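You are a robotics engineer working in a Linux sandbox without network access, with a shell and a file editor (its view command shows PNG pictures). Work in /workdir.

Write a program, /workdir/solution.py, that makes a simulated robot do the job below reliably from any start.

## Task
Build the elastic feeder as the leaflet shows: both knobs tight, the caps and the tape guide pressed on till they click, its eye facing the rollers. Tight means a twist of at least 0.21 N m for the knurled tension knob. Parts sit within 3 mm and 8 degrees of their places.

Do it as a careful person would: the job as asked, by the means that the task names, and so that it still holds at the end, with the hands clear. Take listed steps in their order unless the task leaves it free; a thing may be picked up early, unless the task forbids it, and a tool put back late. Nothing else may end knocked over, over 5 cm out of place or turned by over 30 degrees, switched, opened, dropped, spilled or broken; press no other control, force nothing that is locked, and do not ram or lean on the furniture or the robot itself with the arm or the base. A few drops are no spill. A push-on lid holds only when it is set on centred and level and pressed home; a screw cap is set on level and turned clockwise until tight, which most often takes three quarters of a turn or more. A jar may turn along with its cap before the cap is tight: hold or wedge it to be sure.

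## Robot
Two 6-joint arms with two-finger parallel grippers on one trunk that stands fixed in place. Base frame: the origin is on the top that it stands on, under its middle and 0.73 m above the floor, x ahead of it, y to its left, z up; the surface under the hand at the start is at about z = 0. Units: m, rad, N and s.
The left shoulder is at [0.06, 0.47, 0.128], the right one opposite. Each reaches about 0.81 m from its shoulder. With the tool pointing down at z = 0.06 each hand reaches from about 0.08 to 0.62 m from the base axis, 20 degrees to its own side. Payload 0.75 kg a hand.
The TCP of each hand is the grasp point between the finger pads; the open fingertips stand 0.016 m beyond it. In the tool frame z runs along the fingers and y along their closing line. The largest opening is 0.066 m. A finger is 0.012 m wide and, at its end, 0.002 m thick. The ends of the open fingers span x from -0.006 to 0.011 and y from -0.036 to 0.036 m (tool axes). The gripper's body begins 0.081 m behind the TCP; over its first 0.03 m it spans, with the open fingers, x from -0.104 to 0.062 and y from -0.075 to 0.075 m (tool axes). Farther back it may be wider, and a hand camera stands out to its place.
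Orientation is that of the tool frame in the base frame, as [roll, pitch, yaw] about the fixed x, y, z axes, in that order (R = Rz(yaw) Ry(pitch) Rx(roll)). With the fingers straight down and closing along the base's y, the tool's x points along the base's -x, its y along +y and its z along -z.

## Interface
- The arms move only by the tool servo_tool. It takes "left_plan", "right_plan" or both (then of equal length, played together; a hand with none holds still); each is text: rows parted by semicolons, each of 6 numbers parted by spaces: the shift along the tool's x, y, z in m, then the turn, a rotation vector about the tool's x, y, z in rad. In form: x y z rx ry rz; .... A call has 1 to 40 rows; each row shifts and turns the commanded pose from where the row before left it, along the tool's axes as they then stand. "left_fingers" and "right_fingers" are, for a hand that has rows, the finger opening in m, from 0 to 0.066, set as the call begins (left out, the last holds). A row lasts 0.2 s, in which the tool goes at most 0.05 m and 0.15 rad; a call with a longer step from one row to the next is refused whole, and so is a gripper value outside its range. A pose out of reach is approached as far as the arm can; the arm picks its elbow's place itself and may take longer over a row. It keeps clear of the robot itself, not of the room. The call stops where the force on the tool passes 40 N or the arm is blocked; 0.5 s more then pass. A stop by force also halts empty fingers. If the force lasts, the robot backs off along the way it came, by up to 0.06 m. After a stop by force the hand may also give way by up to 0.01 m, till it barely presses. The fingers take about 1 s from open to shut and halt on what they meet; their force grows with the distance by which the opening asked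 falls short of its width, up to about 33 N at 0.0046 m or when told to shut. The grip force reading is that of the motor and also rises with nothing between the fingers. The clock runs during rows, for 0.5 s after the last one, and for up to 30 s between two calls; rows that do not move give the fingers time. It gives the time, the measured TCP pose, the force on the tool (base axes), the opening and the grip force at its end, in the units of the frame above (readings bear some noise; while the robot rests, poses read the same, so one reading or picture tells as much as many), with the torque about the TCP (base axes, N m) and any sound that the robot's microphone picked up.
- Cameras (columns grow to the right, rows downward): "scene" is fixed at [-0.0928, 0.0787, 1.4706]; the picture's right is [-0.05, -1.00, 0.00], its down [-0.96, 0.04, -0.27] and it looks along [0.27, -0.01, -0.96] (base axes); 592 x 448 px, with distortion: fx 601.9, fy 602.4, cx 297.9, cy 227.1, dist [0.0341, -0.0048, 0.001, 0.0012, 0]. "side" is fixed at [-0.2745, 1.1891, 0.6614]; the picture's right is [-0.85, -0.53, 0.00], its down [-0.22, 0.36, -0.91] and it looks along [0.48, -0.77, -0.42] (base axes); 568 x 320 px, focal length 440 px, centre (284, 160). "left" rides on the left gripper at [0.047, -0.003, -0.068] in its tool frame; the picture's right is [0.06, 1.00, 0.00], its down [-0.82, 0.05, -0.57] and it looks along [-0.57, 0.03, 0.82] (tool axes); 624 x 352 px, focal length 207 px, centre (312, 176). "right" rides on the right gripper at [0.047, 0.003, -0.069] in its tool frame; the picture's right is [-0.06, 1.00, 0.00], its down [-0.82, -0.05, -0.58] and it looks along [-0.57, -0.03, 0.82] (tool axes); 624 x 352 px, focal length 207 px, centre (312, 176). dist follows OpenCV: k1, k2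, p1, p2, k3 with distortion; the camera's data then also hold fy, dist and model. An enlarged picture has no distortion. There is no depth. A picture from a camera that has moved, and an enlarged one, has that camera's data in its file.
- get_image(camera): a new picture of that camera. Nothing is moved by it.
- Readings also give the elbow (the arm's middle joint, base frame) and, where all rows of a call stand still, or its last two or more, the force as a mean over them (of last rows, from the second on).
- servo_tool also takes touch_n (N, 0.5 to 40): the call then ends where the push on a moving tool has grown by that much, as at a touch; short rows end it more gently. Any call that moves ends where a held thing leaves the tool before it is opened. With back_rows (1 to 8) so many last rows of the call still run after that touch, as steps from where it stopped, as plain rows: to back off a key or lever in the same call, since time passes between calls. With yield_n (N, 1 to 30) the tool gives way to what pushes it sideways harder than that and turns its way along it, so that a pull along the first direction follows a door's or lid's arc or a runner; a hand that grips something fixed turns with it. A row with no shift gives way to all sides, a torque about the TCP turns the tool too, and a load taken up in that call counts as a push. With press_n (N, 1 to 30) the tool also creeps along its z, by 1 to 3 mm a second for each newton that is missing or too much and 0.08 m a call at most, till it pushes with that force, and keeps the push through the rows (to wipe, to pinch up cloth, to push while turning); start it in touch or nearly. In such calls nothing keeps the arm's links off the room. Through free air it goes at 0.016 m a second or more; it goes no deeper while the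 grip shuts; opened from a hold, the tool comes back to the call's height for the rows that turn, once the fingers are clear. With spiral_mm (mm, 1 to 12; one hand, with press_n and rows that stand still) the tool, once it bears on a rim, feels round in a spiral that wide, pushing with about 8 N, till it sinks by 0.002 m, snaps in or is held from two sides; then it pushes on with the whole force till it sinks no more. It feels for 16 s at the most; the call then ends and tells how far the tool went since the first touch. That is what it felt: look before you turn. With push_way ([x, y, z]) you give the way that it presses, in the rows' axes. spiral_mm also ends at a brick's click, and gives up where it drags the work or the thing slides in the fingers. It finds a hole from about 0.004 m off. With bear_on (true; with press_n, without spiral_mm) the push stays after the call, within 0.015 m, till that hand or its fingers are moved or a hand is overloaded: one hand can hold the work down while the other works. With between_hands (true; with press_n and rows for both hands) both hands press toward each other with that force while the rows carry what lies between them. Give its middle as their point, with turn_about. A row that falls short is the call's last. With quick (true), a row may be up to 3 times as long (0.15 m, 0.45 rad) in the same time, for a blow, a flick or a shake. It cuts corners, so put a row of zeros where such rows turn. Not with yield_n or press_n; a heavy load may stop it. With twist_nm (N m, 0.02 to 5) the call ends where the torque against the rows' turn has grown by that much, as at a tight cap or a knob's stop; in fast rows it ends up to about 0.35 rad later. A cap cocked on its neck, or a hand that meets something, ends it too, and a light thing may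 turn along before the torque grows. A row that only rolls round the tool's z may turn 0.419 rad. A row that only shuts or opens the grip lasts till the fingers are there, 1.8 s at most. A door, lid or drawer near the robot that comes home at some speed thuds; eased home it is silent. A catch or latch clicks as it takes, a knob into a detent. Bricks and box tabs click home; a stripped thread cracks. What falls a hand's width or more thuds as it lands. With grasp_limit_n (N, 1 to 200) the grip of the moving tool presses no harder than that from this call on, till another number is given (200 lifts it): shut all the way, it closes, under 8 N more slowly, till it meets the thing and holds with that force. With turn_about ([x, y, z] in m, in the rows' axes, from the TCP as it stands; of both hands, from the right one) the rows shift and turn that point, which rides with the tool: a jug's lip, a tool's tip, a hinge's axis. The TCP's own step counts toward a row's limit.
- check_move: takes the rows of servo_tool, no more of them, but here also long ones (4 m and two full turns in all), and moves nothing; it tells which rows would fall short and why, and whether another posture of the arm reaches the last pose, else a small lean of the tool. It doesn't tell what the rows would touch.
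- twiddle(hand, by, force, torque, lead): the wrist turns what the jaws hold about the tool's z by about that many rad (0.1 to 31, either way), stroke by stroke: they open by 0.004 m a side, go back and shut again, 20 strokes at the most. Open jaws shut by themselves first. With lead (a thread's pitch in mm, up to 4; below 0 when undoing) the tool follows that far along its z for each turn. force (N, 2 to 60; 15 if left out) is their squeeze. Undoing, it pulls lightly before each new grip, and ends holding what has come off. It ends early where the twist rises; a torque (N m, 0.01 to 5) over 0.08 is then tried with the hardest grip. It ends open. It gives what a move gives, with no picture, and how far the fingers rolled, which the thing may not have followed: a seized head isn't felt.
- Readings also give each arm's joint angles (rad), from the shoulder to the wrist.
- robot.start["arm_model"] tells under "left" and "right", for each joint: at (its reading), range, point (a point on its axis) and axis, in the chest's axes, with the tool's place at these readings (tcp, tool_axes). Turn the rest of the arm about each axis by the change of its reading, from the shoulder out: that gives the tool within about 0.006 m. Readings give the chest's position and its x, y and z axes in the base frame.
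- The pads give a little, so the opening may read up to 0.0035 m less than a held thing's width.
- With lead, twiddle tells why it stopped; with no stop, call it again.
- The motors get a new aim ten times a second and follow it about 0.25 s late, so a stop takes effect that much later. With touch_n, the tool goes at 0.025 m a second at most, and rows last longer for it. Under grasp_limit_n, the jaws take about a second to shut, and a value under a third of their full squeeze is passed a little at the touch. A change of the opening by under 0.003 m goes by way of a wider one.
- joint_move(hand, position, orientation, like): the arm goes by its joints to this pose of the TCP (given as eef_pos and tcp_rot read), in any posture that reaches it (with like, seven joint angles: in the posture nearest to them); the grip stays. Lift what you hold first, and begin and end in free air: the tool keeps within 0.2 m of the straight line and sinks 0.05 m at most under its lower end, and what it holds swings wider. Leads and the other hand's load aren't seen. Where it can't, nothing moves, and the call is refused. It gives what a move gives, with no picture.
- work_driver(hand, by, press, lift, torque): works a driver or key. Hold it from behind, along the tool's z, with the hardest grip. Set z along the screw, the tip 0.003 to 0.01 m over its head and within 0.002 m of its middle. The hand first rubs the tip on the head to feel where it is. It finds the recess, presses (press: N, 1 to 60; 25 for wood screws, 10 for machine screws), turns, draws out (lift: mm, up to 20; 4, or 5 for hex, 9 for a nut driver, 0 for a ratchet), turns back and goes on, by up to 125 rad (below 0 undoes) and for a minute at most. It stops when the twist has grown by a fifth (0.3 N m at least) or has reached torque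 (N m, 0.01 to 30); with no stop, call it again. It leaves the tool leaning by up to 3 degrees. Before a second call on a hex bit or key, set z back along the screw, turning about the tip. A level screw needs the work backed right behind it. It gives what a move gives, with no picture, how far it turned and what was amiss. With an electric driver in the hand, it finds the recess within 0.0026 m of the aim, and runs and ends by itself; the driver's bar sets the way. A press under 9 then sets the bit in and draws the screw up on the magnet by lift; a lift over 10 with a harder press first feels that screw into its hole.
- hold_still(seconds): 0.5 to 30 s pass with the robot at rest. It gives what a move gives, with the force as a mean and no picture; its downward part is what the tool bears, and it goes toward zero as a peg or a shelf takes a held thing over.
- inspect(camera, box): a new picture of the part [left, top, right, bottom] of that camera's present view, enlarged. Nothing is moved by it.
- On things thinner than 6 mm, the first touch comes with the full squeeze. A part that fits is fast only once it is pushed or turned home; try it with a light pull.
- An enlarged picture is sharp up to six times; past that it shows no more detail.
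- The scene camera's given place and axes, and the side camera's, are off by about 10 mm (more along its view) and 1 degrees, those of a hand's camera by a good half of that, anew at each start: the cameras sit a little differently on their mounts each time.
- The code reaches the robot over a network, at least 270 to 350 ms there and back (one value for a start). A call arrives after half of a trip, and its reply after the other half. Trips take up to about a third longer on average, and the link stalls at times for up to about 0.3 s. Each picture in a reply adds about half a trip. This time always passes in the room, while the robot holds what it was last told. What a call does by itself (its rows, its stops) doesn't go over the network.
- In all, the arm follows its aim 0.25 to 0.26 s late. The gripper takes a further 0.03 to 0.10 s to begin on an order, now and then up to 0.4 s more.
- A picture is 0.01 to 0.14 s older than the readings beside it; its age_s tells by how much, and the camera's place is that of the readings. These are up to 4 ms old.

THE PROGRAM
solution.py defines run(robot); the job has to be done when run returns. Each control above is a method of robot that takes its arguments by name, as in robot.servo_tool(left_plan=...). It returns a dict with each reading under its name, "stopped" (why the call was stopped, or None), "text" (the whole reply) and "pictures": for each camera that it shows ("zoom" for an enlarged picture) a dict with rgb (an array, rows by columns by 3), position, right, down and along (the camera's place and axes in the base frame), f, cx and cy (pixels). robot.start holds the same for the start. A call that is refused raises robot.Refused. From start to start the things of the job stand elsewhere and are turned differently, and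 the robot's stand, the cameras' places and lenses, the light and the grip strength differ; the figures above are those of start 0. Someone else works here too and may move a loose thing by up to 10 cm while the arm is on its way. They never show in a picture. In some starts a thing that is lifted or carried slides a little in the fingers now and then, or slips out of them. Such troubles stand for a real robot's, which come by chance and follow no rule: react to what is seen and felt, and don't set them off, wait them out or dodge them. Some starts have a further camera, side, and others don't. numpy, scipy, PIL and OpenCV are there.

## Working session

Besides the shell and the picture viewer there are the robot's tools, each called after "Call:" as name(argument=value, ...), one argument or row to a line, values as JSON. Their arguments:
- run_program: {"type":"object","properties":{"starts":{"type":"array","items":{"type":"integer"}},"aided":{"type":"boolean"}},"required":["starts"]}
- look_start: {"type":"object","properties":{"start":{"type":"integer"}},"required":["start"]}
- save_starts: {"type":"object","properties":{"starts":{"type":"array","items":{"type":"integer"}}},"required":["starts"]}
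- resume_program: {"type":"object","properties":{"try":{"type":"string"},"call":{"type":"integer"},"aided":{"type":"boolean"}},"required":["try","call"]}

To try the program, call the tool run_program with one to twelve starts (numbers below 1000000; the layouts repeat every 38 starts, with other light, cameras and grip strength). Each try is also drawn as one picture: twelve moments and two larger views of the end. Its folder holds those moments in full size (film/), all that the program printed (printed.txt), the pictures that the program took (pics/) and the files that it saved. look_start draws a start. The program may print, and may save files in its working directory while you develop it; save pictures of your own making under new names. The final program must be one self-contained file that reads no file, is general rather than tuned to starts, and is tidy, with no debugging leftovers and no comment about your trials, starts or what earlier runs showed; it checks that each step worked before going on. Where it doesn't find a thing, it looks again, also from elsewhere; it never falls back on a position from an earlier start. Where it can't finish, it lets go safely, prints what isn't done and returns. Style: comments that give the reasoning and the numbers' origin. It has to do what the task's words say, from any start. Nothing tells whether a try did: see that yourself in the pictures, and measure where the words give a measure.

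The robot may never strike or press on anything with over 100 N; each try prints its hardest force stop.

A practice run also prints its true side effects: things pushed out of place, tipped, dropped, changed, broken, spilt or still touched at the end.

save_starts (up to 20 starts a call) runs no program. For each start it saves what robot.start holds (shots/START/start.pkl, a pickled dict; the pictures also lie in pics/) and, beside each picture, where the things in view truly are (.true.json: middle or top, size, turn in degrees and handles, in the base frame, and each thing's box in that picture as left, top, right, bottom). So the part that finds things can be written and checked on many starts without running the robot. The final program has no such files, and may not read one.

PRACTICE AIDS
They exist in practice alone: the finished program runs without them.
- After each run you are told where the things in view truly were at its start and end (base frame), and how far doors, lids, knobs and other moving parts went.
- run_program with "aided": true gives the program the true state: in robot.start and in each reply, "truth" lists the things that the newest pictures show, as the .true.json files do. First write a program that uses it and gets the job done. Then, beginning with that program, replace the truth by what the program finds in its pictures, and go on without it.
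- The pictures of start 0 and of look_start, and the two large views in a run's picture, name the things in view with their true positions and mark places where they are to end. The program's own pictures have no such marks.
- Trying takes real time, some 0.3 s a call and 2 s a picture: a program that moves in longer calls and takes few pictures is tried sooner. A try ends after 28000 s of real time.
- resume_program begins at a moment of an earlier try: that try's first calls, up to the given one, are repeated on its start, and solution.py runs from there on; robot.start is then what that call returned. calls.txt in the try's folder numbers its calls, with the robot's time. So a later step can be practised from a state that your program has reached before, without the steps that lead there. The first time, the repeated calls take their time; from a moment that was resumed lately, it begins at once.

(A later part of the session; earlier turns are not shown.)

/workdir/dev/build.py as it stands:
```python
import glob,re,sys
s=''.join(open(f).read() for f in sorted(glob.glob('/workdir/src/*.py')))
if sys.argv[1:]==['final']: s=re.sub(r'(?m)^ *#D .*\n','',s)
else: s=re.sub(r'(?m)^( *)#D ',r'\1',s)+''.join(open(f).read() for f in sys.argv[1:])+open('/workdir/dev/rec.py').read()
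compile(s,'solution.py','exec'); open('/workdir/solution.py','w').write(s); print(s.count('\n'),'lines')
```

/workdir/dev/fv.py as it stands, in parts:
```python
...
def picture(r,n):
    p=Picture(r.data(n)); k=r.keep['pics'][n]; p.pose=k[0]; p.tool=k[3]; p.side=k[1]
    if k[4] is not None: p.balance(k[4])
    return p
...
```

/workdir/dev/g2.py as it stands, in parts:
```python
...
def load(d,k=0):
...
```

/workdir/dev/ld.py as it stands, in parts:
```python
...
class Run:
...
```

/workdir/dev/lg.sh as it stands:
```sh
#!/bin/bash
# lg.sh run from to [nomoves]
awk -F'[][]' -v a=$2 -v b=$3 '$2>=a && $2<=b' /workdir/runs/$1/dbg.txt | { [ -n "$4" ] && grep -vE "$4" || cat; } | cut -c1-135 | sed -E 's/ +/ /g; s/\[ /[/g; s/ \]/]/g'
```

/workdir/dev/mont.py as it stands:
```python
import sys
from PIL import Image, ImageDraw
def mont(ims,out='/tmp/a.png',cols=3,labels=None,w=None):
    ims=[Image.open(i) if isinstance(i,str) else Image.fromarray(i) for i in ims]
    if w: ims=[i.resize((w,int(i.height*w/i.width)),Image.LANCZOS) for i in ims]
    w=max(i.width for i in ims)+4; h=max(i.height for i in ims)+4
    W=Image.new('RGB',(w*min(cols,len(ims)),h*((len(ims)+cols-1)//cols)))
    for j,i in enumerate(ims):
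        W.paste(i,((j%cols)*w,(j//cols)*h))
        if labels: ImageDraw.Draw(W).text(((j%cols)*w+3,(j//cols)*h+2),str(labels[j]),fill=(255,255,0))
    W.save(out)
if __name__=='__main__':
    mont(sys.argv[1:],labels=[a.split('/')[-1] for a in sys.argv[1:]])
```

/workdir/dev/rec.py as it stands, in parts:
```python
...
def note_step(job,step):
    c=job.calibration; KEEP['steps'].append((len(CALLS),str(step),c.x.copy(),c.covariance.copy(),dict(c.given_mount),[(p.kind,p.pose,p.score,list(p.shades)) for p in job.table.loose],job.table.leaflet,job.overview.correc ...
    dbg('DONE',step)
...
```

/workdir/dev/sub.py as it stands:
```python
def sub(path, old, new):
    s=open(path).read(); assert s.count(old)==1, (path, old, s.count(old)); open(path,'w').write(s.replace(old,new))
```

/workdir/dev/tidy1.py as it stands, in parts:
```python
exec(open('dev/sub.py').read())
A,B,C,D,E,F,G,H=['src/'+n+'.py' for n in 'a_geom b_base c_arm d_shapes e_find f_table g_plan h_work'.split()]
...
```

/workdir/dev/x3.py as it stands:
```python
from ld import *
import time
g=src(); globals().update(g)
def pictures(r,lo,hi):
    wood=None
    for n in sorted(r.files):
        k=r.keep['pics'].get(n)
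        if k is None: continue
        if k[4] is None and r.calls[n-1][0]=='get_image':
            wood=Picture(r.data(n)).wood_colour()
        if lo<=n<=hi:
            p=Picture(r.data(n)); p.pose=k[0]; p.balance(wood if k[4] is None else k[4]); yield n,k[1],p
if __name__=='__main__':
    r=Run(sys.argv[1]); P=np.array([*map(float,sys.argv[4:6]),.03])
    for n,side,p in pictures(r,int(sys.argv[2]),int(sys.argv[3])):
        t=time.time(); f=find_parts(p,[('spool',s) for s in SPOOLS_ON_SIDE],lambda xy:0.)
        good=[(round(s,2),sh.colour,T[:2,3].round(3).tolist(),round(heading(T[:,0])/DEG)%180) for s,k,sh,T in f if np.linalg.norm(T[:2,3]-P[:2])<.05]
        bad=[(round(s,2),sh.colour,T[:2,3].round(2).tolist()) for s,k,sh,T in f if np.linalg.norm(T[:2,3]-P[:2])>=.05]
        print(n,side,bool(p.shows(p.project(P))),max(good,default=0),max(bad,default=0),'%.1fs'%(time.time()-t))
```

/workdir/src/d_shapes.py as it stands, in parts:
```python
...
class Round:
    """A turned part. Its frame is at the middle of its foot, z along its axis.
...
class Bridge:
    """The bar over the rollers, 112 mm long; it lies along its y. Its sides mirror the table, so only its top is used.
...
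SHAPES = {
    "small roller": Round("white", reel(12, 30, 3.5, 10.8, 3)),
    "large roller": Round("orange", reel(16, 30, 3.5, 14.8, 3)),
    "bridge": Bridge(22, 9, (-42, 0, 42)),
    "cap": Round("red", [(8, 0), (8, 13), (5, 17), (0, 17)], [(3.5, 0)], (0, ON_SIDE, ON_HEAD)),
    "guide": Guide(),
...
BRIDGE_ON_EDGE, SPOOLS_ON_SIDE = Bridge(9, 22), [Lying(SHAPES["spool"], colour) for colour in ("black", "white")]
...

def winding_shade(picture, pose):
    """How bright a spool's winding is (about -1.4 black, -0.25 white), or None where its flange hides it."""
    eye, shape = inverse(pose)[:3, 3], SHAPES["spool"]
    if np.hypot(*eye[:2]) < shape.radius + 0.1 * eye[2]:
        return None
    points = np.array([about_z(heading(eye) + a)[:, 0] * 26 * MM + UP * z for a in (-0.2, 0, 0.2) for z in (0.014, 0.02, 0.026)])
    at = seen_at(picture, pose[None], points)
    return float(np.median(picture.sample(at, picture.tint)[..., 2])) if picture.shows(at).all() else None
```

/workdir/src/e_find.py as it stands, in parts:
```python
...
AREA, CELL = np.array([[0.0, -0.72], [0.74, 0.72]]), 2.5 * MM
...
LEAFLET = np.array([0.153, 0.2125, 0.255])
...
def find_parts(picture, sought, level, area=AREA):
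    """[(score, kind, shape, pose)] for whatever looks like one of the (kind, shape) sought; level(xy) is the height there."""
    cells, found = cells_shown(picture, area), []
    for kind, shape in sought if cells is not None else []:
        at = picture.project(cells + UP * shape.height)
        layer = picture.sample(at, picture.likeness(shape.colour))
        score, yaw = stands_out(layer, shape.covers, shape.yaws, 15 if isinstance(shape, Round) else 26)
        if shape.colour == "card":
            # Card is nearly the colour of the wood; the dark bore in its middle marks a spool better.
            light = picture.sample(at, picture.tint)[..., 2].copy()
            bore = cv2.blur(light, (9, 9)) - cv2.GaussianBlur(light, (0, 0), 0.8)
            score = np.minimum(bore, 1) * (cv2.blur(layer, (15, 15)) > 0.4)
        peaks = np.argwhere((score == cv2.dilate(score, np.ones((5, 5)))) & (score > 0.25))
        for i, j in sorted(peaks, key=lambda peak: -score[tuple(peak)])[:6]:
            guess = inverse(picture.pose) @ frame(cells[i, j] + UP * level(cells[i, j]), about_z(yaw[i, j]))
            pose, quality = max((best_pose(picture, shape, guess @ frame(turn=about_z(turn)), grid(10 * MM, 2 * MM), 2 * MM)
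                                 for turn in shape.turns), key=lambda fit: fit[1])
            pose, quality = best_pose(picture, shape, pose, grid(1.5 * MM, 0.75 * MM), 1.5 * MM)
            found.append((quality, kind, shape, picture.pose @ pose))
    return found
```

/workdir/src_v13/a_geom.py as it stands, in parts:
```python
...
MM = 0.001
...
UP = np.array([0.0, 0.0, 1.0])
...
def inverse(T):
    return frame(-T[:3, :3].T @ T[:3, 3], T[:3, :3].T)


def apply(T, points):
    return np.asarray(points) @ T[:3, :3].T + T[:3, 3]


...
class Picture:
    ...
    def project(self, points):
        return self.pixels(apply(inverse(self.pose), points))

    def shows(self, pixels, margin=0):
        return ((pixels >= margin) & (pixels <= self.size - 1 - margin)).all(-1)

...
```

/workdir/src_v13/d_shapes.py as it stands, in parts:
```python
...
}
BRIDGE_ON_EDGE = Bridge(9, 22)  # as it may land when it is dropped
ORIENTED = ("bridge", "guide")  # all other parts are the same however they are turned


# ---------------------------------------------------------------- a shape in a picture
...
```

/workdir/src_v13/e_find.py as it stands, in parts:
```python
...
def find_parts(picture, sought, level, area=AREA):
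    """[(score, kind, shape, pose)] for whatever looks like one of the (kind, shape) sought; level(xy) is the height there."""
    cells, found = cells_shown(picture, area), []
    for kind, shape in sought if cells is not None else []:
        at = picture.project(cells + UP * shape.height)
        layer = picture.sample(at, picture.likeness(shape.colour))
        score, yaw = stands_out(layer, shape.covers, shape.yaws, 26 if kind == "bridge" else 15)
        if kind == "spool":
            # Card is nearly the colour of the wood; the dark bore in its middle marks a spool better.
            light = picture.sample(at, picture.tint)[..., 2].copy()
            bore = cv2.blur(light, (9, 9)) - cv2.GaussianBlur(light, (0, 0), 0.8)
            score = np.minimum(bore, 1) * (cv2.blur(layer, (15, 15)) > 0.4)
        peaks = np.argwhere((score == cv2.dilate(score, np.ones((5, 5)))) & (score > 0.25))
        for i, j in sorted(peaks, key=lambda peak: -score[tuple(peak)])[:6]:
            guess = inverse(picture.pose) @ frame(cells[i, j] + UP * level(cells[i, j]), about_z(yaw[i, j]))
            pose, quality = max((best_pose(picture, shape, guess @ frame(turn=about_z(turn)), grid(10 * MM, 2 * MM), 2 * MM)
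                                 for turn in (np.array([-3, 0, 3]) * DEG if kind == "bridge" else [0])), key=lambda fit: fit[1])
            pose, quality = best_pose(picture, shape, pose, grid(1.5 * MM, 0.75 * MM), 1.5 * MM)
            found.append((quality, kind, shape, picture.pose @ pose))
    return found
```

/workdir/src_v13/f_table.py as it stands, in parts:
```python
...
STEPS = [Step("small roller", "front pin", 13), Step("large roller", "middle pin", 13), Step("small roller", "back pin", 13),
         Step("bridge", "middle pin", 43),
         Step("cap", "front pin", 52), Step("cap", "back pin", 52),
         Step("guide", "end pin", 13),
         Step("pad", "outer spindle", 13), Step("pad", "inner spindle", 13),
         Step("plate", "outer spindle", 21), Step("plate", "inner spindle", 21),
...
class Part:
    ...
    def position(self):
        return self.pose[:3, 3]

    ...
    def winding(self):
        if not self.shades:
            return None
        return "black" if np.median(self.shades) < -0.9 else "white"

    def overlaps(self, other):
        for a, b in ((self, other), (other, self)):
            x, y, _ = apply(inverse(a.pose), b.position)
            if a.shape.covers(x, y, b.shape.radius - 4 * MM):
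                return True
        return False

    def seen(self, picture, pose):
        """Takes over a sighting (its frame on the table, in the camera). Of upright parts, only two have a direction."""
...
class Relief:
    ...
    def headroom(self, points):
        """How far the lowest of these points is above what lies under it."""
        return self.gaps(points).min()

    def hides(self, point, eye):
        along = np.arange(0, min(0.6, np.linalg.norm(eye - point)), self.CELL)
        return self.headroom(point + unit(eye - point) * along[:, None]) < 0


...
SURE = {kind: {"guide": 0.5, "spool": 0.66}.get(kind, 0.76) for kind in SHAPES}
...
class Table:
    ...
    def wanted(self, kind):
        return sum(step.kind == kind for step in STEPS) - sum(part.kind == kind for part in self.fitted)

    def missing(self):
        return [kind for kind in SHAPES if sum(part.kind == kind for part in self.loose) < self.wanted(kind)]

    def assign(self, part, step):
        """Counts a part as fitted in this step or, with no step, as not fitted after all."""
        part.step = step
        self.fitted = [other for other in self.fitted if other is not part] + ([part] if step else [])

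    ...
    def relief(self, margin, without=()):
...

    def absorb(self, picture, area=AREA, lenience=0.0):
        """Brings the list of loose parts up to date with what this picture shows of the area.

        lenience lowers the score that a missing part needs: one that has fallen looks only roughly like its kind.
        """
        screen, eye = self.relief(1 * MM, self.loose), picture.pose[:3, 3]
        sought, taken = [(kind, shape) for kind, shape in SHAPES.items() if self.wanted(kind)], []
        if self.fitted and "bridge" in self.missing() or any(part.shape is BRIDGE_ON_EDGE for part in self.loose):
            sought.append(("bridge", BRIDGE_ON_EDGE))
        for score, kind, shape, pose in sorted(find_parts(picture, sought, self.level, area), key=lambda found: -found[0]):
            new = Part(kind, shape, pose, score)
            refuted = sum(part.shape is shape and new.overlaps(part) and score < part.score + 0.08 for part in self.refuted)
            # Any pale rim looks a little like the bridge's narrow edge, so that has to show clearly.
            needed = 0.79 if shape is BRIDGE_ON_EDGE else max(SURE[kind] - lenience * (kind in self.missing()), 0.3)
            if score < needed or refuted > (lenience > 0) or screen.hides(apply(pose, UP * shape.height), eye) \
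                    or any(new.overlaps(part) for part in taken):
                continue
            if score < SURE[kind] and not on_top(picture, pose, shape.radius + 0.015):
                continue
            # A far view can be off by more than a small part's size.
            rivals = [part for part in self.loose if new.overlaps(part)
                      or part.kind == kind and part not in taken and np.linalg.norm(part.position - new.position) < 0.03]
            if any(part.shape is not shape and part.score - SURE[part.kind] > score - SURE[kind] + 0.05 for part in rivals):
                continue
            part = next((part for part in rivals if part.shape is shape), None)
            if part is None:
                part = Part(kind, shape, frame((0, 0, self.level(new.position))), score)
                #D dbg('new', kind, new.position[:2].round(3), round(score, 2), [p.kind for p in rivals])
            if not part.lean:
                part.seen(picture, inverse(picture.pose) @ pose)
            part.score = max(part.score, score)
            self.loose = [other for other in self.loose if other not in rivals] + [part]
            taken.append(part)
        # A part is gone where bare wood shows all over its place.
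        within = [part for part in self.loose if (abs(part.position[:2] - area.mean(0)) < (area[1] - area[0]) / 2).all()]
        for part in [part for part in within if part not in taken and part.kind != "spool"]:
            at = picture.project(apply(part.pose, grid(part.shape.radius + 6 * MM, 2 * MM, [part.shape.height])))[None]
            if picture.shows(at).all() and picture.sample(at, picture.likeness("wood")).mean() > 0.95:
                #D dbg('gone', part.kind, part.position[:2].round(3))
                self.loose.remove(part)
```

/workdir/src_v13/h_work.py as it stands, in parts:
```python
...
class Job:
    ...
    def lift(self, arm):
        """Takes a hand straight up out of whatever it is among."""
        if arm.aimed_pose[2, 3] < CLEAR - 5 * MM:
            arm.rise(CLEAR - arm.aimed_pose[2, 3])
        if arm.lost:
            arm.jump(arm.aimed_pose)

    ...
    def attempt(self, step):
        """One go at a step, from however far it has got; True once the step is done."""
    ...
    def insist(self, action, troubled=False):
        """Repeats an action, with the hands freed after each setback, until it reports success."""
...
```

```bash
cd /workdir; cp src_v13/*.py src/; cat > /tmp/e1.py <<'E'
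exec(open('dev/sub.py').read())
sub('src/d_shapes.py','''BRIDGE_ON_EDGE = Bridge(9, 22)  # as it may land when it is dropped
''','''BRIDGE_ON_EDGE = Bridge(9, 22)  # as it may land when it is dropped
# Whichever way a spool lies on its side, from afar it is much like a ball in the colour of its winding.
FALLEN_SPOOLS = [Round(colour, [(20, 0), (29, 14), (29, 42), (20, 56), (0, 56)]) for colour in ("black", "white")]
''')
sub('src/d_shapes.py','''def winding_shade(picture, pose):
    """How bright a spool's winding is (about -1.4 black, -0.25 white), or None where its flange hides it."""''','''# The usual brightness of the two windings.
SHADES = {"black": -1.45, "white": -0.35}


def winding_shade(picture, pose):
    """How bright a spool's winding is, or None where its flange hides it."""''')
sub('src/f_table.py','''        if not self.shades:
            return None
        return "black" if np.median(self.shades) < -0.9 else "white"
''','''        return min(SHADES, key=lambda colour: abs(SHADES[colour] - np.median(self.shades))) if self.shades else None
''')
sub('src/f_table.py','''    def absorb(self, picture, area=AREA, lenience=0.0):''','''    def sought(self, lenient):
        """Pairs of a kind that is still wanted and a look that it may have."""
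        looks = [(kind, shape) for kind, shape in SHAPES.items() if self.wanted(kind)]
        if self.fitted and "bridge" in self.missing() or any(part.shape is BRIDGE_ON_EDGE for part in self.loose):
            looks.append(("bridge", BRIDGE_ON_EDGE))
        if lenient and "spool" in self.missing():
            known = [part.winding for part in self.loose + self.fitted]
            looks += [("spool", look) for look in FALLEN_SPOOLS if look.colour not in known]
        return looks

    def score_needed(self, kind, look, lenience):
        # Any pale rim looks a little like the bridge's narrow edge, and any shadow like a ball, so these have to show clearly.
        if look is not SHAPES[kind]:
            return 0.79 if look is BRIDGE_ON_EDGE else 0.6
        return max(SURE[kind] - lenience * (kind in self.missing()), 0.3)

    def absorb(self, picture, area=AREA, lenience=0.0):''')
sub('src/f_table.py','''        screen, eye = self.relief(1 * MM, self.loose), picture.pose[:3, 3]
        sought, taken = [(kind, shape) for kind, shape in SHAPES.items() if self.wanted(kind)], []
        if self.fitted and "bridge" in self.missing() or any(part.shape is BRIDGE_ON_EDGE for part in self.loose):
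            sought.append(("bridge", BRIDGE_ON_EDGE))
        for score, kind, shape, pose in sorted(find_parts(picture, sought, self.level, area), key=lambda found: -found[0]):
            new = Part(kind, shape, pose, score)
            refuted = sum(part.shape is shape and new.overlaps(part) and score < part.score + 0.08 for part in self.refuted)
            # Any pale rim looks a little like the bridge's narrow edge, so that has to show clearly.
            needed = 0.79 if shape is BRIDGE_ON_EDGE else max(SURE[kind] - lenience * (kind in self.missing()), 0.3)
            if score < needed or refuted > (lenience > 0) or screen.hides(apply(pose, UP * shape.height), eye) \\
                    or any(new.overlaps(part) for part in taken):
                continue
''','''        screen, eye, taken = self.relief(1 * MM, self.loose), picture.pose[:3, 3], []
        found = find_parts(picture, self.sought(lenience > 0), self.level, area)
        for score, kind, look, pose in sorted(found, key=lambda sighting: -sighting[0]):
            shape = SHAPES[kind] if look in FALLEN_SPOOLS else look
            new = Part(kind, shape, pose, score)
            refuted = sum(part.shape is shape and new.overlaps(part) and score < part.score + 0.08 for part in self.refuted)
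            if score < self.score_needed(kind, look, lenience) or refuted > (lenience > 0) or any(map(new.overlaps, taken)):
                continue
            if screen.hides(apply(pose, UP * shape.height), eye) or screen.headroom(new.position[None]) < -1 * MM:
                continue
''')
sub('src/f_table.py','''                part.seen(picture, inverse(picture.pose) @ pose)
            part.score''','''                part.seen(picture, inverse(picture.pose) @ pose)
            if look in FALLEN_SPOOLS:
                part.shades = [SHADES[look.colour]]
            part.score''')
E
python /tmp/e1.py; cat > dev/x1.py <<'E'


# DEV: resume with the first DONE steps fitted
DONE, LAST, HINT = 12, 13, (.226,.17,0)
def _build(self):
    ps=[]
    for s in STEPS[:DONE+1]:
        p=Part(s.kind, SHAPES[s.kind], np.eye(4), 1); self.table.assign(p, s)
        if s.winding: p.shades=[SHADES[s.winding]]
    self.done+=STEPS[:DONE]
    for a in self.arms: self.lift(a)
    self.insist(self.prepare); self.table.assign(p,None)
    first=[True]
    for st in STEPS[DONE:LAST]:
        def act():
            if first: first.pop(); self.hint=np.array(HINT)
            return self.attempt(st)
        self.insist(act); self.done.append(st); note_step(self, st)
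Job.build=_build
E
python dev/build.py dev/x1.py; python dev/undef.py; grep -n "" runs/038_start327/calls.txt | sed -n '548,556p' | cut -c1-160
```

```text
2425 lines
undefined set()
attrs ['CDLL', 'all', 'any', 'append', 'as_euler', 'as_matrix', 'as_rotvec', 'astype', 'copy', 'default_rng', 'dump', 'findall', 'format_exc', 'from_euler', 'from_matrix', 'from_rotvec', 'get', 'get_image', 'hold_still', 'inspect', 'inv', 'items', 'join', 'joint_move', 'mallopt', 'max', 'mean', 'min', 'norm', 'pop', 'process_time', 'reduce', 'remove', 'reshape', 'round', 'servo_tool', 'setdefault', 'solve', 'sort', 'sum', 'svd', 'time', 'tolist', 'transpose', 'values']
unused []
548:548 871.0 s get_image
549:549 871.5 s inspect
550:550 872.4 s inspect
551:551 877.2 s servo_tool
552:552 879.8 s servo_tool
553:553 880.9 s joint_move
554:554 881.2 s get_image
555:555 888.8 s servo_tool
556:556 889.9 s joint_move
```

Call:
resume_program(
  try="038_start327",
  call=551,
)

```text
start 327: the program ran to its end; ended at 1434 s after 268 calls; force stops 0; side effects: none; picture: runs/039_start327/film.png
truly, at the start (base frame, m): feeder base middle [0.246, -0.054, 0.052], turned 153.0 degrees; brake pad middle [0.227, 0.213, 0.004], turned -65.0 degrees; spool plate middle [0.382, 0.32, 0.005], turned -67.0 degrees; black elastic spool middle [0.614, 0.292, 0.026], turned 88.0 degrees; spool collar middle [0.453, 0.019, 0.006], turned 91.0 degrees; brake pad middle [0.299, 0.134, 0.004], turned 116.0 degrees; spool plate middle [0.164, 0.122, 0.005], turned 113.0 degrees; white elastic spool middle [0.23, 0.318, 0.026], turned 6.0 degrees; spool collar middle [0.472, 0.349, 0.006], turned 71.0 degrees; small roller middle [0.383, 0.114, 0.015], turned -127.0 degrees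; large roller middle [0.214, -0.452, 0.015], turned -50.0 degrees; small roller middle [0.339, -0.344, 0.015], turned -88.0 degrees; roller bridge middle [0.578, -0.4, 0.005], turned -153.0 degrees; knurled tension knob middle [0.316, -0.295, 0.008], turned -82.0 degrees; knurled tension knob middle [0.47, -0.364, 0.008], turned 163.0 degrees; pin cap middle [0.316, -0.23, 0.009], turned -47.0 degrees
truly, at the end (base frame, m): feeder base middle [0.246, -0.054, 0.052], turned 153.0 degrees; brake pad middle [0.257, -0.073, 0.017], turned -102.0 degrees; spool plate middle [0.257, -0.073, 0.026], turned -104.0 degrees; black elastic spool middle [0.328, -0.109, 0.056], turned 57.0 degrees; spool collar middle [0.453, 0.019, 0.006], turned 91.0 degrees; brake pad middle [0.327, -0.11, 0.017], turned 137.0 degrees; spool plate middle [0.328, -0.109, 0.026], turned 86.0 degrees; white elastic spool middle [0.209, 0.2, 0.028], turned -156.0 degrees; spool collar middle [0.472, 0.349, 0.006], turned 71.0 degrees; large roller middle [0.19, -0.025, 0.028], turned 57.0 degrees; small roller middle [0.17, -0.061, 0.028], turned -35.0 degrees; roller bridge middle [0.19, -0.025, 0.048], turned -27.0 degrees; knurled tension knob middle [0.316, -0.295, 0.008], turned -82.0 degrees; knurled tension knob middle [0.47, -0.364, 0.008], turned 163.0 degrees; pin cap middle [0.209, 0.013, 0.061], turned -14.0 degrees; pin cap middle [0.17, -0.062, 0.061], turned 118.0 degrees
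Stopped because the spool isn't to be found. Not done: the white spool on the inner spindle.
```

```bash
cd /workdir/dev; cat > x5.py <<'E'
from ld import *
v=[]
for d in sorted(glob.glob('/workdir/runs/03[378]_start*')):
    try: L=pickle.load(open(d+'/log.pkl','rb'))
    except Exception as e: continue
    for st in L['keep']['steps'][10:11]:
        for kind,pose,score,shades in st[5]:
            if shades: v+=list(shades)
v=np.sort(v); print(np.histogram(v,np.arange(-2,.6,.1))[0], np.median(v[v<-.9]), np.median(v[v>-.9]))
E
python x5.py
```

```text
[ 2  3 16 11 13 12  8  4  0  0  0  0  0  1  6 18  9  8 13  4  0  0  0  0  0] -1.5874817371368408 -0.3554137051105499
```

```bash
cd /workdir; sed -i 's/SHADES = {"black": -1.45, "white": -0.35}/SHADES = {"black": -1.55, "white": -0.35}/' src/d_shapes.py; grep -v "^\[[0-9]*\] \. " runs/039_start327/dbg.txt | cut -c1-220 | head -60
```

```text
[3]   . l 0 [228. 174. 170.] err [0.7 0.3 0.6] F [ 0. -0.  1.] w 66.0 t [0. 0. 0. 0.]  
[4]   . r 0 [ 329. -495.  295.] err [-0.6  0.1  0. ] F [-1. -0.  0.] w 65.7 t [0. 0. 0. 0.]  
[5]   . l 0 [329. 500. 301.] err [-0.6 -0.1  1. ] F [ 0. -0. -3.] w 66.0 t [0. 0. 0. 0.]  
[6]   . r 0 [ 329. -500.  300.] err [-1.   0.2 -0.2] F [ 0. -0. -1.] w 65.7 t [0. 0. 0. 0.]  
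[7]   . l 18 [124. 753. 318.] err [-1.  -2.3  0.6] F [ 0.  0. -2.] w 66.0 t [0. 0. 0. 0.]  
[8]   . l 0 [120. 759. 302.] err [ 0.2 -0.8  2.3] F [1. 1. 0.] w 66.0 t [0. 0. 0. 0.]  
[9]   . r 18 [ 112. -756.  318.] err [-1.7  1.2  0.5] F [ 0.  0. -2.] w 65.7 t [0. 0. 0. 0.]  
[10]   . r 0 [ 119. -759.  303.] err [-0.8  1.2  3.4] F [ 0. -1.  2.] w 65.7 t [0. 0. 0. 0.]  
[11] base_in [ 0.2575 -0.045   2.6704] 0.3128942
[12]   . l 51 [376. 190. 250.] err [164.1 143.5 -10.7] F [-3.  2. -2.] w 66.0 t [ 0.  0. -2.  0.]  
[13]   . l 51 [212.  49. 263.] err [0.1 2.6 1.6] F [ 0.  0. -2.] w 66.0 t [ 0.  0. -2.  0.]  
[14]   . l 0 [220.  47. 240.] err [0.8 0.5 0.3] F [ 0. -0.  1.] w 66.0 t [ 0.  0. -2.  0.]  
[15] base left surprise 1.0 [254.6 -58.2 152.5] [  7.4 -12.1  -3.9  -2.   -1.   -0.2]
[16]   . l 16 [212.  35. 216.] err [-1.7  0.2 -1.9] F [-0.  0. -3.] w 66.0 t [ 0.  0. -2.  0.]  
[17]   . l 0 [219.  35. 199.] err [-0.9 -0.3 -1.1] F [-1. -0.  2.] w 66.0 t [ 0.  0. -2.  0.]  
[18] base left surprise 1.5 [250.8 -57.2 152.8] [ 3.  -4.  -0.1  0.  -0.1 -0.2]
[19]   . l 30 [210.  36. 220.] err [-0.6  0.4  2. ] F [ 0.  0. -2.] w 66.0 t [ 0.  0. -1.  0.]  
[20]   . l 0 [216.  36. 200.] err [-0.6 -0.4  0. ] F [ 1. -0.  2.] w 66.0 t [ 0.  0. -1.  0.]  
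[21] base left surprise 0.2 [251.6 -57.2 152.8] [ 1.1  0.   0.1  0.1 -0.1 -0. ]
[22]   . l 19 [238. -40. 184.] err [-0.6  0.7 -1. ] F [-1.  1. -2.] w 66.0 t [ 0.  0. -1.  0.]  
[23]   . l 0 [244. -38. 169.] err [-0.4  0.3 -0.5] F [-0. -0.  1.] w 66.0 t [ 0.  0. -1.  0.]  
[24] base left surprise 1.2 [251.6 -57.4 152.8] [-1.3 -0.   0.7  0.1  0.   0.1]
[25]   . l 11 [177. 131. 214.] err [-0.5  1.9 -0.4] F [-0.  0. -2.] w 66.0 t [ 0.  0. -1.  0.]  
[26]   . l 0 [183. 131. 202.] err [-0.4  0.4  1.5] F [-1. -1.  1.] w 66.0 t [ 0.  0. -1.  0.]  
[27] base left surprise 7.2 [251.4 -57.8 152.8] [-1.7  1.4  0.8  0.2  0.1  0.1]
[28]   . l 23 [326. 494. 316.] err [-1.4  0.6 -0.9] F [-0.  0. -2.] w 66.0 t [ 0.  0. -2.  0.]  
[29]   . l 0 [329. 500. 301.] err [-1.4  0.3  1.3] F [ 1. -0.  2.] w 66.0 t [ 0.  0. -2.  0.]  
[30]   . r 39 [ 213. -152.  252.] err [-1.1  0.4 -4.8] F [-0. -0. -2.] w 65.7 t [ 0.  0. -3.  0.]  
[31]   . r 0 [ 210. -150.  240.] err [ 0.7 -1.1  0.5] F [-0.  1.  1.] w 65.7 t [ 0.  0. -3.  0.]  
[32] base right surprise 3.0 [251.1 -57.6 152.8] [14.3 10.7  5.1  2.  -2.1 -2.1]
[33]   . r 16 [ 214. -153.  210.] err [-0.  -1.6 -4.8] F [ 0.  1. -1.] w 65.7 t [ 0.  0. -3.  0.]  
[34]   . r 0 [ 210. -149.  200.] err [ 1.4 -0.5 -0. ] F [-1.  0.  0.] w 65.7 t [ 0.  0. -3.  0.]  
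[35] base right surprise 1.5 [253.7 -56.3 153.1] [-3.9 -2.5 -0.  -0.2  0.2 -0.3]
[36]   . r 30 [ 216. -151.  211.] err [-0.5 -0.9 -3.7] F [ 1. -0. -2.] w 65.7 t [ 0.  0. -3.  0.]  
[37]   . r 0 [ 212. -147.  199.] err [ 0.8 -0.3 -0.6] F [1. 0. 1.] w 65.7 t [ 0.  0. -3.  0.]  
[38] base right surprise 1.6 [253.1 -56.7 153. ] [-0.3  0.3  0.1 -0.1 -0.4  0.2]
[39]   . r 20 [249. -78. 178.] err [-0.7 -0.7 -4.5] F [-0.  1. -2.] w 65.7 t [ 0.  0. -3.  0.]  
[40]   . r 0 [244. -75. 170.] err [-0.3 -0.1 -0. ] F [1. 1. 1.] w 65.7 t [ 0.  0. -3.  0.]  
[41] base right surprise 1.8 [248.9 -57.9 152.5] [-7.5 -1.1 -0.5  0.   0.5  0.3]
[42]   . r 11 [ 170. -243.  213.] err [-0.5 -0.3 -1.4] F [ 0.  1. -2.] w 65.7 t [ 0.  0. -3.  0.]  
[43]   . r 0 [ 165. -240.  200.] err [-0.3 -0.8  0.4] F [1. 0. 1.] w 65.7 t [ 0.  0. -3.  0.]  
[44] base right surprise 36.5 [248.  -58.3 152.1] [-0.8  1.2 -0.9 -0.4  0.  -0. ]
[45]   . r 17 [ 324. -507.  317.] err [-2.1 -1.1 -0.8] F [-0. -0. -2.] w 65.7 t [ 0.  0. -3.  0.]  
[46]   . r 0 [ 328. -500.  300.] err [-1.8 -0.5  0.3] F [-1. -1.  1.] w 65.7 t [ 0.  0. -3.  0.]  
[47]   . l 18 [124. 755. 316.] err [-0.8  0.1 -2.1] F [-0.  1. -1.] w 66.0 t [ 0.  0. -3.  0.]  
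[48]   . l 0 [120. 759. 299.] err [ 0.2 -0.8 -0.6] F [0. 0. 0.] w 66.0 t [ 0.  0. -3.  0.]  
[49]   . r 18 [ 112. -757.  315.] err [-1.1  1.  -3.1] F [ 0. -1. -3.] w 65.7 t [ 0.  0. -3.  0.]  
[50]   . r 0 [ 119. -759.  300.] err [-0.9  0.9  0.3] F [-0. -0.  0.] w 65.7 t [ 0.  0. -3.  0.]  
[51] base_in [ 0.2575 -0.045   2.6704] 0.3177529
[51] leaflet [ 0.52 -0.01]
[52] new knob [ 0.468 -0.373] 0.85 []
[52] new knob [ 0.315 -0.302] 0.85 []
[53] new collar [0.456 0.012] 0.78 []
[57] new collar [0.477 0.341] 0.85 []
[60] missing []
[61]   . l 32 [173. 258. 233.] err [ 1.   2.6 -1.3] F [ 0.  0. -2.] w 66.0 t [ 0.  0. -3.  0.]  
[62]   . l 0 [177. 258. 220.] err [-0.4  0.7  0. ] F [-0. -0.  1.] w 66.0 t [ 0.  0. -3.  0.]  
[64]   . l 32 [124. 755. 315.] err [-1.2  0.2 -2.5] F [-0.  0. -1.] w 66.0 t [ 0.  0. -3.  0.]  
[65]   . l 0 [119. 759. 300.] err [-0.6 -0.8 -0.4] F [-0.  1.  2.] w 66.0 t [ 0.  0. -3.  0.]  
[77]   . l 39 [180. 144. 235.] err [-1.1  1.1 -0.5] F [ 0.  0. -2.] w 66.0 t [ 0.  0. -2.  0.]  
```

```bash
cd /workdir; python - <<'E'
exec(open('dev/sub.py').read())
sub('src/e_find.py','        if kind == "spool":','        if shape.colour == "card":')
E
python dev/build.py dev/x1.py; grep -c "new spool" runs/039_start327/dbg.txt
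```

```text
2425 lines
0
```

Call:
resume_program(
  try="038_start327",
  call=551,
)

```text
start 327: the program ran to its end; ended at 1140 s after 135 calls; force stops 0; side effects: none; picture: runs/040_start327/film.png
truly, at the start (base frame, m): feeder base middle [0.246, -0.054, 0.052], turned 153.0 degrees; brake pad middle [0.227, 0.213, 0.004], turned -65.0 degrees; spool plate middle [0.382, 0.32, 0.005], turned -67.0 degrees; black elastic spool middle [0.614, 0.292, 0.026], turned 88.0 degrees; spool collar middle [0.453, 0.019, 0.006], turned 91.0 degrees; brake pad middle [0.299, 0.134, 0.004], turned 116.0 degrees; spool plate middle [0.164, 0.122, 0.005], turned 113.0 degrees; white elastic spool middle [0.23, 0.318, 0.026], turned 6.0 degrees; spool collar middle [0.472, 0.349, 0.006], turned 71.0 degrees; small roller middle [0.383, 0.114, 0.015], turned -127.0 degrees; large roller middle [0.214, -0.452, 0.015], turned -50.0 degrees; small roller middle [0.339, -0.344, 0.015], turned -88.0 degrees; roller bridge middle [0.578, -0.4, 0.005], turned -153.0 degrees; knurled tension knob middle [0.316, -0.295, 0.008], turned -82.0 degrees; knurled tension knob middle [0.47, -0.364, 0.008], turned 163.0 degrees; pin cap middle [0.316, -0.23, 0.009], turned -47.0 degrees
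truly, at the end (base frame, m): feeder base middle [0.246, -0.054, 0.052], turned 153.0 degrees; spool plate middle [0.257, -0.073, 0.026], turned -104.0 degrees; black elastic spool middle [0.328, -0.109, 0.056], turned 57.0 degrees; spool collar middle [0.453, 0.019, 0.006], turned 91.0 degrees; spool plate middle [0.328, -0.109, 0.026], turned 86.0 degrees; white elastic spool middle [0.257, -0.073, 0.056], turned -42.0 degrees; spool collar middle [0.472, 0.349, 0.006], turned 71.0 degrees; large roller middle [0.19, -0.025, 0.028], turned 57.0 degrees; small roller middle [0.17, -0.061, 0.028], turned -35.0 degrees; roller bridge middle [0.19, -0.025, 0.048], turned -27.0 degrees; knurled tension knob middle [0.316, -0.295, 0.008], turned -82.0 degrees; knurled tension knob middle [0.47, -0.364, 0.008], turned 163.0 degrees; pin cap middle [0.209, 0.013, 0.061], turned -14.0 degrees; pin cap middle [0.17, -0.062, 0.061], turned 118.0 degrees; tape guide middle [0.14, 0.001, 0.035], turned 153.0 degrees
The feeder is built.
```

```bash
cd /workdir/dev; ./lg.sh 040_start327 60 112 | cut -c1-190; grep -h "passed its limit" ../runs/038_start319/dbg.txt | cut -c1-200;  ./lg.sh 038_start315 80 100 | cut -c1-190
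```

```text
[60] missing []
[61] . l 32 [173. 258. 233.] err [1.3 2.7 -1.1] F [-1. -2. -1.] w 66.0 t [0. 0. -2. 0.] 
[62] . l 0 [177. 258. 220.] err [-0.7 0.2 0.4] F [1. -0. 1.] w 66.0 t [0. 0. -2. 0.] 
[63] new spool [0.215 0.195] 0.67 []
[63] == the white spool on the inner spindle left cost 1.0 direct [0.215 0.195] tilt 0.24 lean 0.0
[64] . l 11 [209. 191. 113.] err [-0.5 0.3 -2.8] F [1. 0. -2.] w 66.0 t [0. 0. -3. 0.] 
[65] . l 0 [215. 194. 103.] err [0.1 -0. -0.5] F [-0. -1. 1.] w 66.0 t [0. 0. -3. 0.] 
[68] leans spool [0.27, 0.67] [0.26 0.27 0.28 0.23 0.24 0.55 0.67 0.26 0.27 0.26 0.27 0.25 0.17 0.24 0.53 0.66 0.26 0.26]
[68] measure spool [-1.5 3.5] yaw -66 z -0.4 0.67
[68] SETBACK the spool isn't the way up that was thought
[69] . l 5 [214. 195. 168.] err [-1.1 1.2 -2.1] F [-0. -2. -2.] w 66.0 t [0. 0. -2. 0.] 
[69] == the white spool on the inner spindle left cost 10.8 via [0.29 0.25] [0.213 0.198] tilt 0.70 lean 1.6
[70] . l 11 [212. 186. 135.] err [0.6 -0.5 3.3] F [0. 2. -2.] w 66.0 t [0. 0. -2. 0.] 
[71] . l 0 [217. 189. 119.] err [-0. -0.8 -1.2] F [0. -0. 1.] w 66.0 t [0. 0. -2. 0.] 
[73] measure spool [-0.9 -0.2] yaw -66 z -0.9 0.57
[74] . l 0 [211. 186. 107.] err [0.4 -0.7 -0.5] F [0. -1. 1.] w 66.0 t [-0. 1. -1. -0.] 
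[75] . l 0 [216. 189. 95.] err [0.4 -0.7 -0.1] F [0. -1. 1.] w 66.0 t [-0. 1. -1. -0.] 
[76] measure spool [0.3 0.] yaw -66 z -0.7 0.56
[77] . l 0 [218. 190. 36.] err [1.8 0.1 0.4] F [0. 0. 0.] w 66.0 t [-0. 1. -1. -0.] 
[78] . l 5 [217. 190. 34.] err [1.4 0.6 -1.6] F [2. -3. 7.] w 53.8 t [-0. 1. -1. -0.] 
[79] load spool [22.7 0.3 28.6] moved [1.1 1.8 -0.9] [0.1 -0.6 0.1] 0.57
[80] . l 23 [198. 331. 213.] err [-0.2 1.8 -1.] F [0. 0. -2.] w 53.8 t [-0. 1. -1. -0.] 
[81] . l 0 [203. 334. 201.] err [0. 1. 1.1] F [-0. -1. 1.] w 53.8 t [-0. 1. -1. -0.] 
[83] . l 42 [284. 249. 106.] err [3.6 5.1 -12.5] F [-0. 2. -2.] w 53.8 t [-0. 1. -2. -0.] 
[84] . l 42 [280. 244. 116.] err [-0.1 0.4 -2.2] F [1. 0. -2.] w 53.8 t [-0. 1. -2. -0.] 
[85] . l 0 [284. 248. 106.] err [-0.3 0.3 -0.6] F [1. -1. 0.] w 53.8 t [-0. 1. -2. -0.] 
[86] load spool [23. 0.3 28.7] moved [-0.1 0. -0.3] [-0.1 -0. -0.1] 0.7
[87] . l 0 [279. 242. 59.] err [-0.3 -1.5 -1.] F [0. -0. 0.] w 53.8 t [-0. 1. -2. -0.] 
[88] . l 0 [284. 246. 47.] err [0.4 -1. -0.9] F [0. -1. 1.] w 53.8 t [-0. 1. -2. -0.] 
[89] . l 4 [284. 247. 36.] err [0.2 0. -0.] F [-1. -1. 1.] w 53.8 t [-0. 1. -1. -0.] 
[90] . l 6 [284. 247. 34.] err [0.1 -0.3 -1.7] F [-2. -1. 6.] w 53.8 t [-0. 1. -1. -0.] 
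[91] . l 2 [284. 247. 34.] err [0.5 -0.5 -0.2] F [-2. 1. 7.] w 53.8 t [-0. 1. -1. -0.] 
[92] . l 5 [284. 247. 34.] err [0.3 -0.5 -0.4] F [-0. 0. -0.] w 66.2 t [-0. 1. -1. -0.] 
[93] . l 4 [283. 249. 82.] err [-0.5 1.5 -2.1] F [1. -0. -2.] w 66.2 t [-0. 1. -1. -0.] 
[93] == the white spool on the inner spindle left cost 1.0 direct [0.29 0.25] tilt 0.24 lean 0.0
[94] . l 29 [286. 246. 115.] err [-0.7 1.7 -1.] F [0. 1. -1.] w 66.2 t [-0. 1. -1. -0.] 
[95] . l 0 [291. 249. 105.] err [0.4 0.2 1.5] F [-0. 0. 2.] w 66.2 t [-0. 1. -1. -0.] 
[98] leans spool [0.64, 0.22] [0.22 0.19 0.16 0.21 0.18 0.19 0.17 0.17 0.18 0.19 0.19 0.16 0.22 0.19 0.21 0.18 0.18 0.19]
[98] measure spool [0.1 -0.4] yaw 20 z -0.1 0.64
[99] . l 0 [289. 243. 86.] err [0.3 -0. 0.3] F [0. 0. 1.] w 66.2 t [-0. 0. -2. 2.] 
[100] . l 0 [292. 247. 74.] err [-0.1 -0.5 0.3] F [-0. -0. 1.] w 66.2 t [-0. 0. -2. 2.] 
[101] measure spool [-0.3 0.7] yaw 20 z 0.3 0.65
[102] . l 0 [287. 245. 84.] err [-0.7 0.9 -2.5] F [-0. 0. -2.] w 66.2 t [-1. 0. -2. 6.] 
[103] . l 0 [292. 247. 74.] err [-0.2 -0.5 -0.1] F [-0. -1. 1.] w 66.2 t [-1. 0. -2. 6.] 
[104] measure spool [0.2 -0.] yaw 20 z 0.2 0.65
[105] . l 0 [293. 248. 39.] err [0.3 -0.1 0.2] F [0. -0. 2.] w 66.2 t [-1. 0. -2. 6.] 
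[106] . l 5 [292. 249. 38.] err [-0.1 0.6 -1.1] F [-3. 1. 11.] w 54.4 t [-1. 0. -2. 6.] 
[107] load spool [9.6 0.1 36.8] moved [-0.4 -0.4 -0.2] [0.6 0.5 -0.] 0.74
[108] . l 25 [254. -76. 186.] err [-0.4 2.1 0.8] F [-0. 1. -3.] w 54.4 t [-1. 0. -2. 6.] 
[109] . l 0 [260. -76. 157.] err [0. 1.1 -3.3] F [1. -1. 1.] w 54.4 t [-1. 0. -2. 6.] 
[110] load spool [9.5 0.2 36.9] moved [-0.1 -0. -0.1] [0. 0.1 0.] 0.74
[111] base left surprise 1.3 [249. -56.7 152.5] [-0.7 -1. -0.5 -0. -0. -0.1]
[111] offset [0.48 0.21] miss 0.53 over entry 12.5 [-0.3 -0.3 -0.2]
[112] . l 0 [254. -76. 164.] err [0.2 1.1 -6.1] F [1. -0. -2.] w 54.4 t [0. 0. 0. 1.] 
[275]   . r 5 [ 425. -307.   24.] err [-1.3  4.2  6.8] F [-13.  -7.  28.] w 24.2 t [-0.  1. -3.  0.] stopped in row 1 (right hand): the force on the tool passed its limit at 42 N (the readings are fro
[80] . r 5 [229. -120. 62.] err [-0.5 0.1 -1.] F [-1. -0. 3.] w 22.4 t [-0. 0. -2. -0.] 
[81] . r 5 [229. -120. 49.] err [-0.6 -0.2 -0.9] F [-0. -2. 2.] w 22.4 t [-0. 0. -2. -0.] 
[82] . r 5 [229. -120. 35.] err [-1.2 0.3 -0.2] F [-1. -3. 9.] w 22.4 t [-0. 0. -2. -0.] 
[83] . r 6 [229. -120. 35.] err [-1.4 -0. -0.5] F [0. -2. 15.] w 22.4 t [-0. 0. -2. -0.] 
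[83] pressed small roller height -0.5 []
[84] . r 2 [229. -120. 35.] err [-1.3 0.1 0.] F [-1. -4. 12.] w 22.4 t [-0. 0. -2. -0.] 
[85] . r 5 [228. -120. 32.] err [-1.6 -0.6 -3.] F [-0. -1. 3.] w 31.6 t [-0. 0. -2. -0.] 
[86] base right surprise 4.9 [269.4 -58.6 -89.5] [-0.3 -0.8 -0.1 0. 0.1 0.1]
[87] on pin small roller [-0.3 -0.5 0.2] yaw -0.0 0.63
[88] . r 4 [229. -120. 89.] err [-0.5 0.4 -4.] F [0. 0. -2.] w 31.6 t [-0. 0. -2. -0.] 
[88] DONE the small roller on the front pin
[88] == the large roller on the middle pin right cost 1.0 direct [0.618 -0.359] tilt 0.12 lean 0.0
[89] . r 44 [595. -351. 164.] err [-26.3 14.4 59.8] F [-4. -1. 6.] w 47.4 t [-0. 0. -2. -0.] stopped in row 40 (right hand): th
[89] SETBACK the right arm was held up: stopped in row 40 (right hand): the force on the tool passed its limit at 40 N (the readings ar
[90] . r 1 [593. -351. 160.] err [-1.8 -0.7 -9.9] F [-13. -2. -1.] w 47.4 t [-0. 0. -2. -0.] 
[91] . r 0 [592. -350. 161.] err [-2.8 0.5 -8.7] F [-15. -2. -6.] w 47.4 t [-0. 0. -2. -0.] 
[91] == the large roller on the middle pin right cost 1.1 direct [0.618 -0.359] tilt 0.00 lean 0.0
[92] . r 33 [587. -349. 166.] err [-31.4 17.2 56.7] F [0. 0. 6.] w 47.4 t [-0. 0. -2. -0.] stopped in row 3 (right hand): the fo
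[92] SETBACK the right arm was held up: stopped in row 3 (right hand): the force on the tool passed its limit at 40 N (the readings are
[93] . r 0 [587. -349. 166.] err [0.1 0.3 0.4] F [8. 2. 2.] w 47.4 t [-0. 0. -2. -0.] 
[93] == the large roller on the middle pin right cost 1.1 direct [0.618 -0.359] tilt 0.00 lean 0.0
[94] . r 28 [619. -368. 122.] err [0.2 -1.5 12.9] F [-3. -0. -1.] w 47.4 t [-0. 0. -2. -0.] 
[95] . r 0 [617. -361. 86.] err [-0.2 -0.1 -1.8] F [2. 0. 1.] w 47.4 t [-0. 0. -2. -0.] 
[97] measure large roller [-0.3 -0.6] yaw 0 z -0.6 0.67
[98] . r 0 [615. -368. 64.] err [-0.3 1.1 -1.9] F [8. 1. 1.] w 47.4 t [0. 0. -1. 2.] 
[99] . r 0 [614. -363. 51.] err [0.4 0.2 -0.3] F [1. 0. 1.] w 47.4 t [0. 0. -1. 2.] 
[100] measure large roller [-0.8 0.3] yaw 0 z -1.7 0.62
```

```bash
cd /workdir/dev; grep leaflet ../runs/038_start315/dbg.txt; cat > x6.py <<'E'
from x3 import *
r=Run(sys.argv[1]); L=r.keep['steps'][0][6]; print(L)
ims=[];labs=[]
for n,side,p in pictures(r,0,int(sys.argv[2])):
    if r.calls[n-1][0]!='get_image': continue
    im=p.rgb.astype(np.uint8).copy()
    pts=np.array([(0,-1,0),(0,1,0),(1,1,1),(1,-1,1),(0,-1,0)])*LEAFLET
    pts=np.vstack([np.linspace(a,b,30) for a,b in zip(pts,pts[1:])])
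    at=p.project(apply(L,pts))
    if p.shows(at).sum()<10: continue
    for u in at[p.shows(at)]: cv2.circle(im,tuple(u.round().astype(int).tolist()),1,(255,0,255),-1)
    ims.append(im);labs.append(str(n))
mont(ims[-6:],cols=3,labels=labs[-6:])
E
python x6.py 038_start315 100
```

```text
[49] leaflet [ 0.47 -0.05]
[[ 1.   -0.    0.    0.47]
 [ 0.    1.    0.   -0.05]
 [ 0.    0.    1.    0.  ]
 [ 0.    0.    0.    1.  ]]
```

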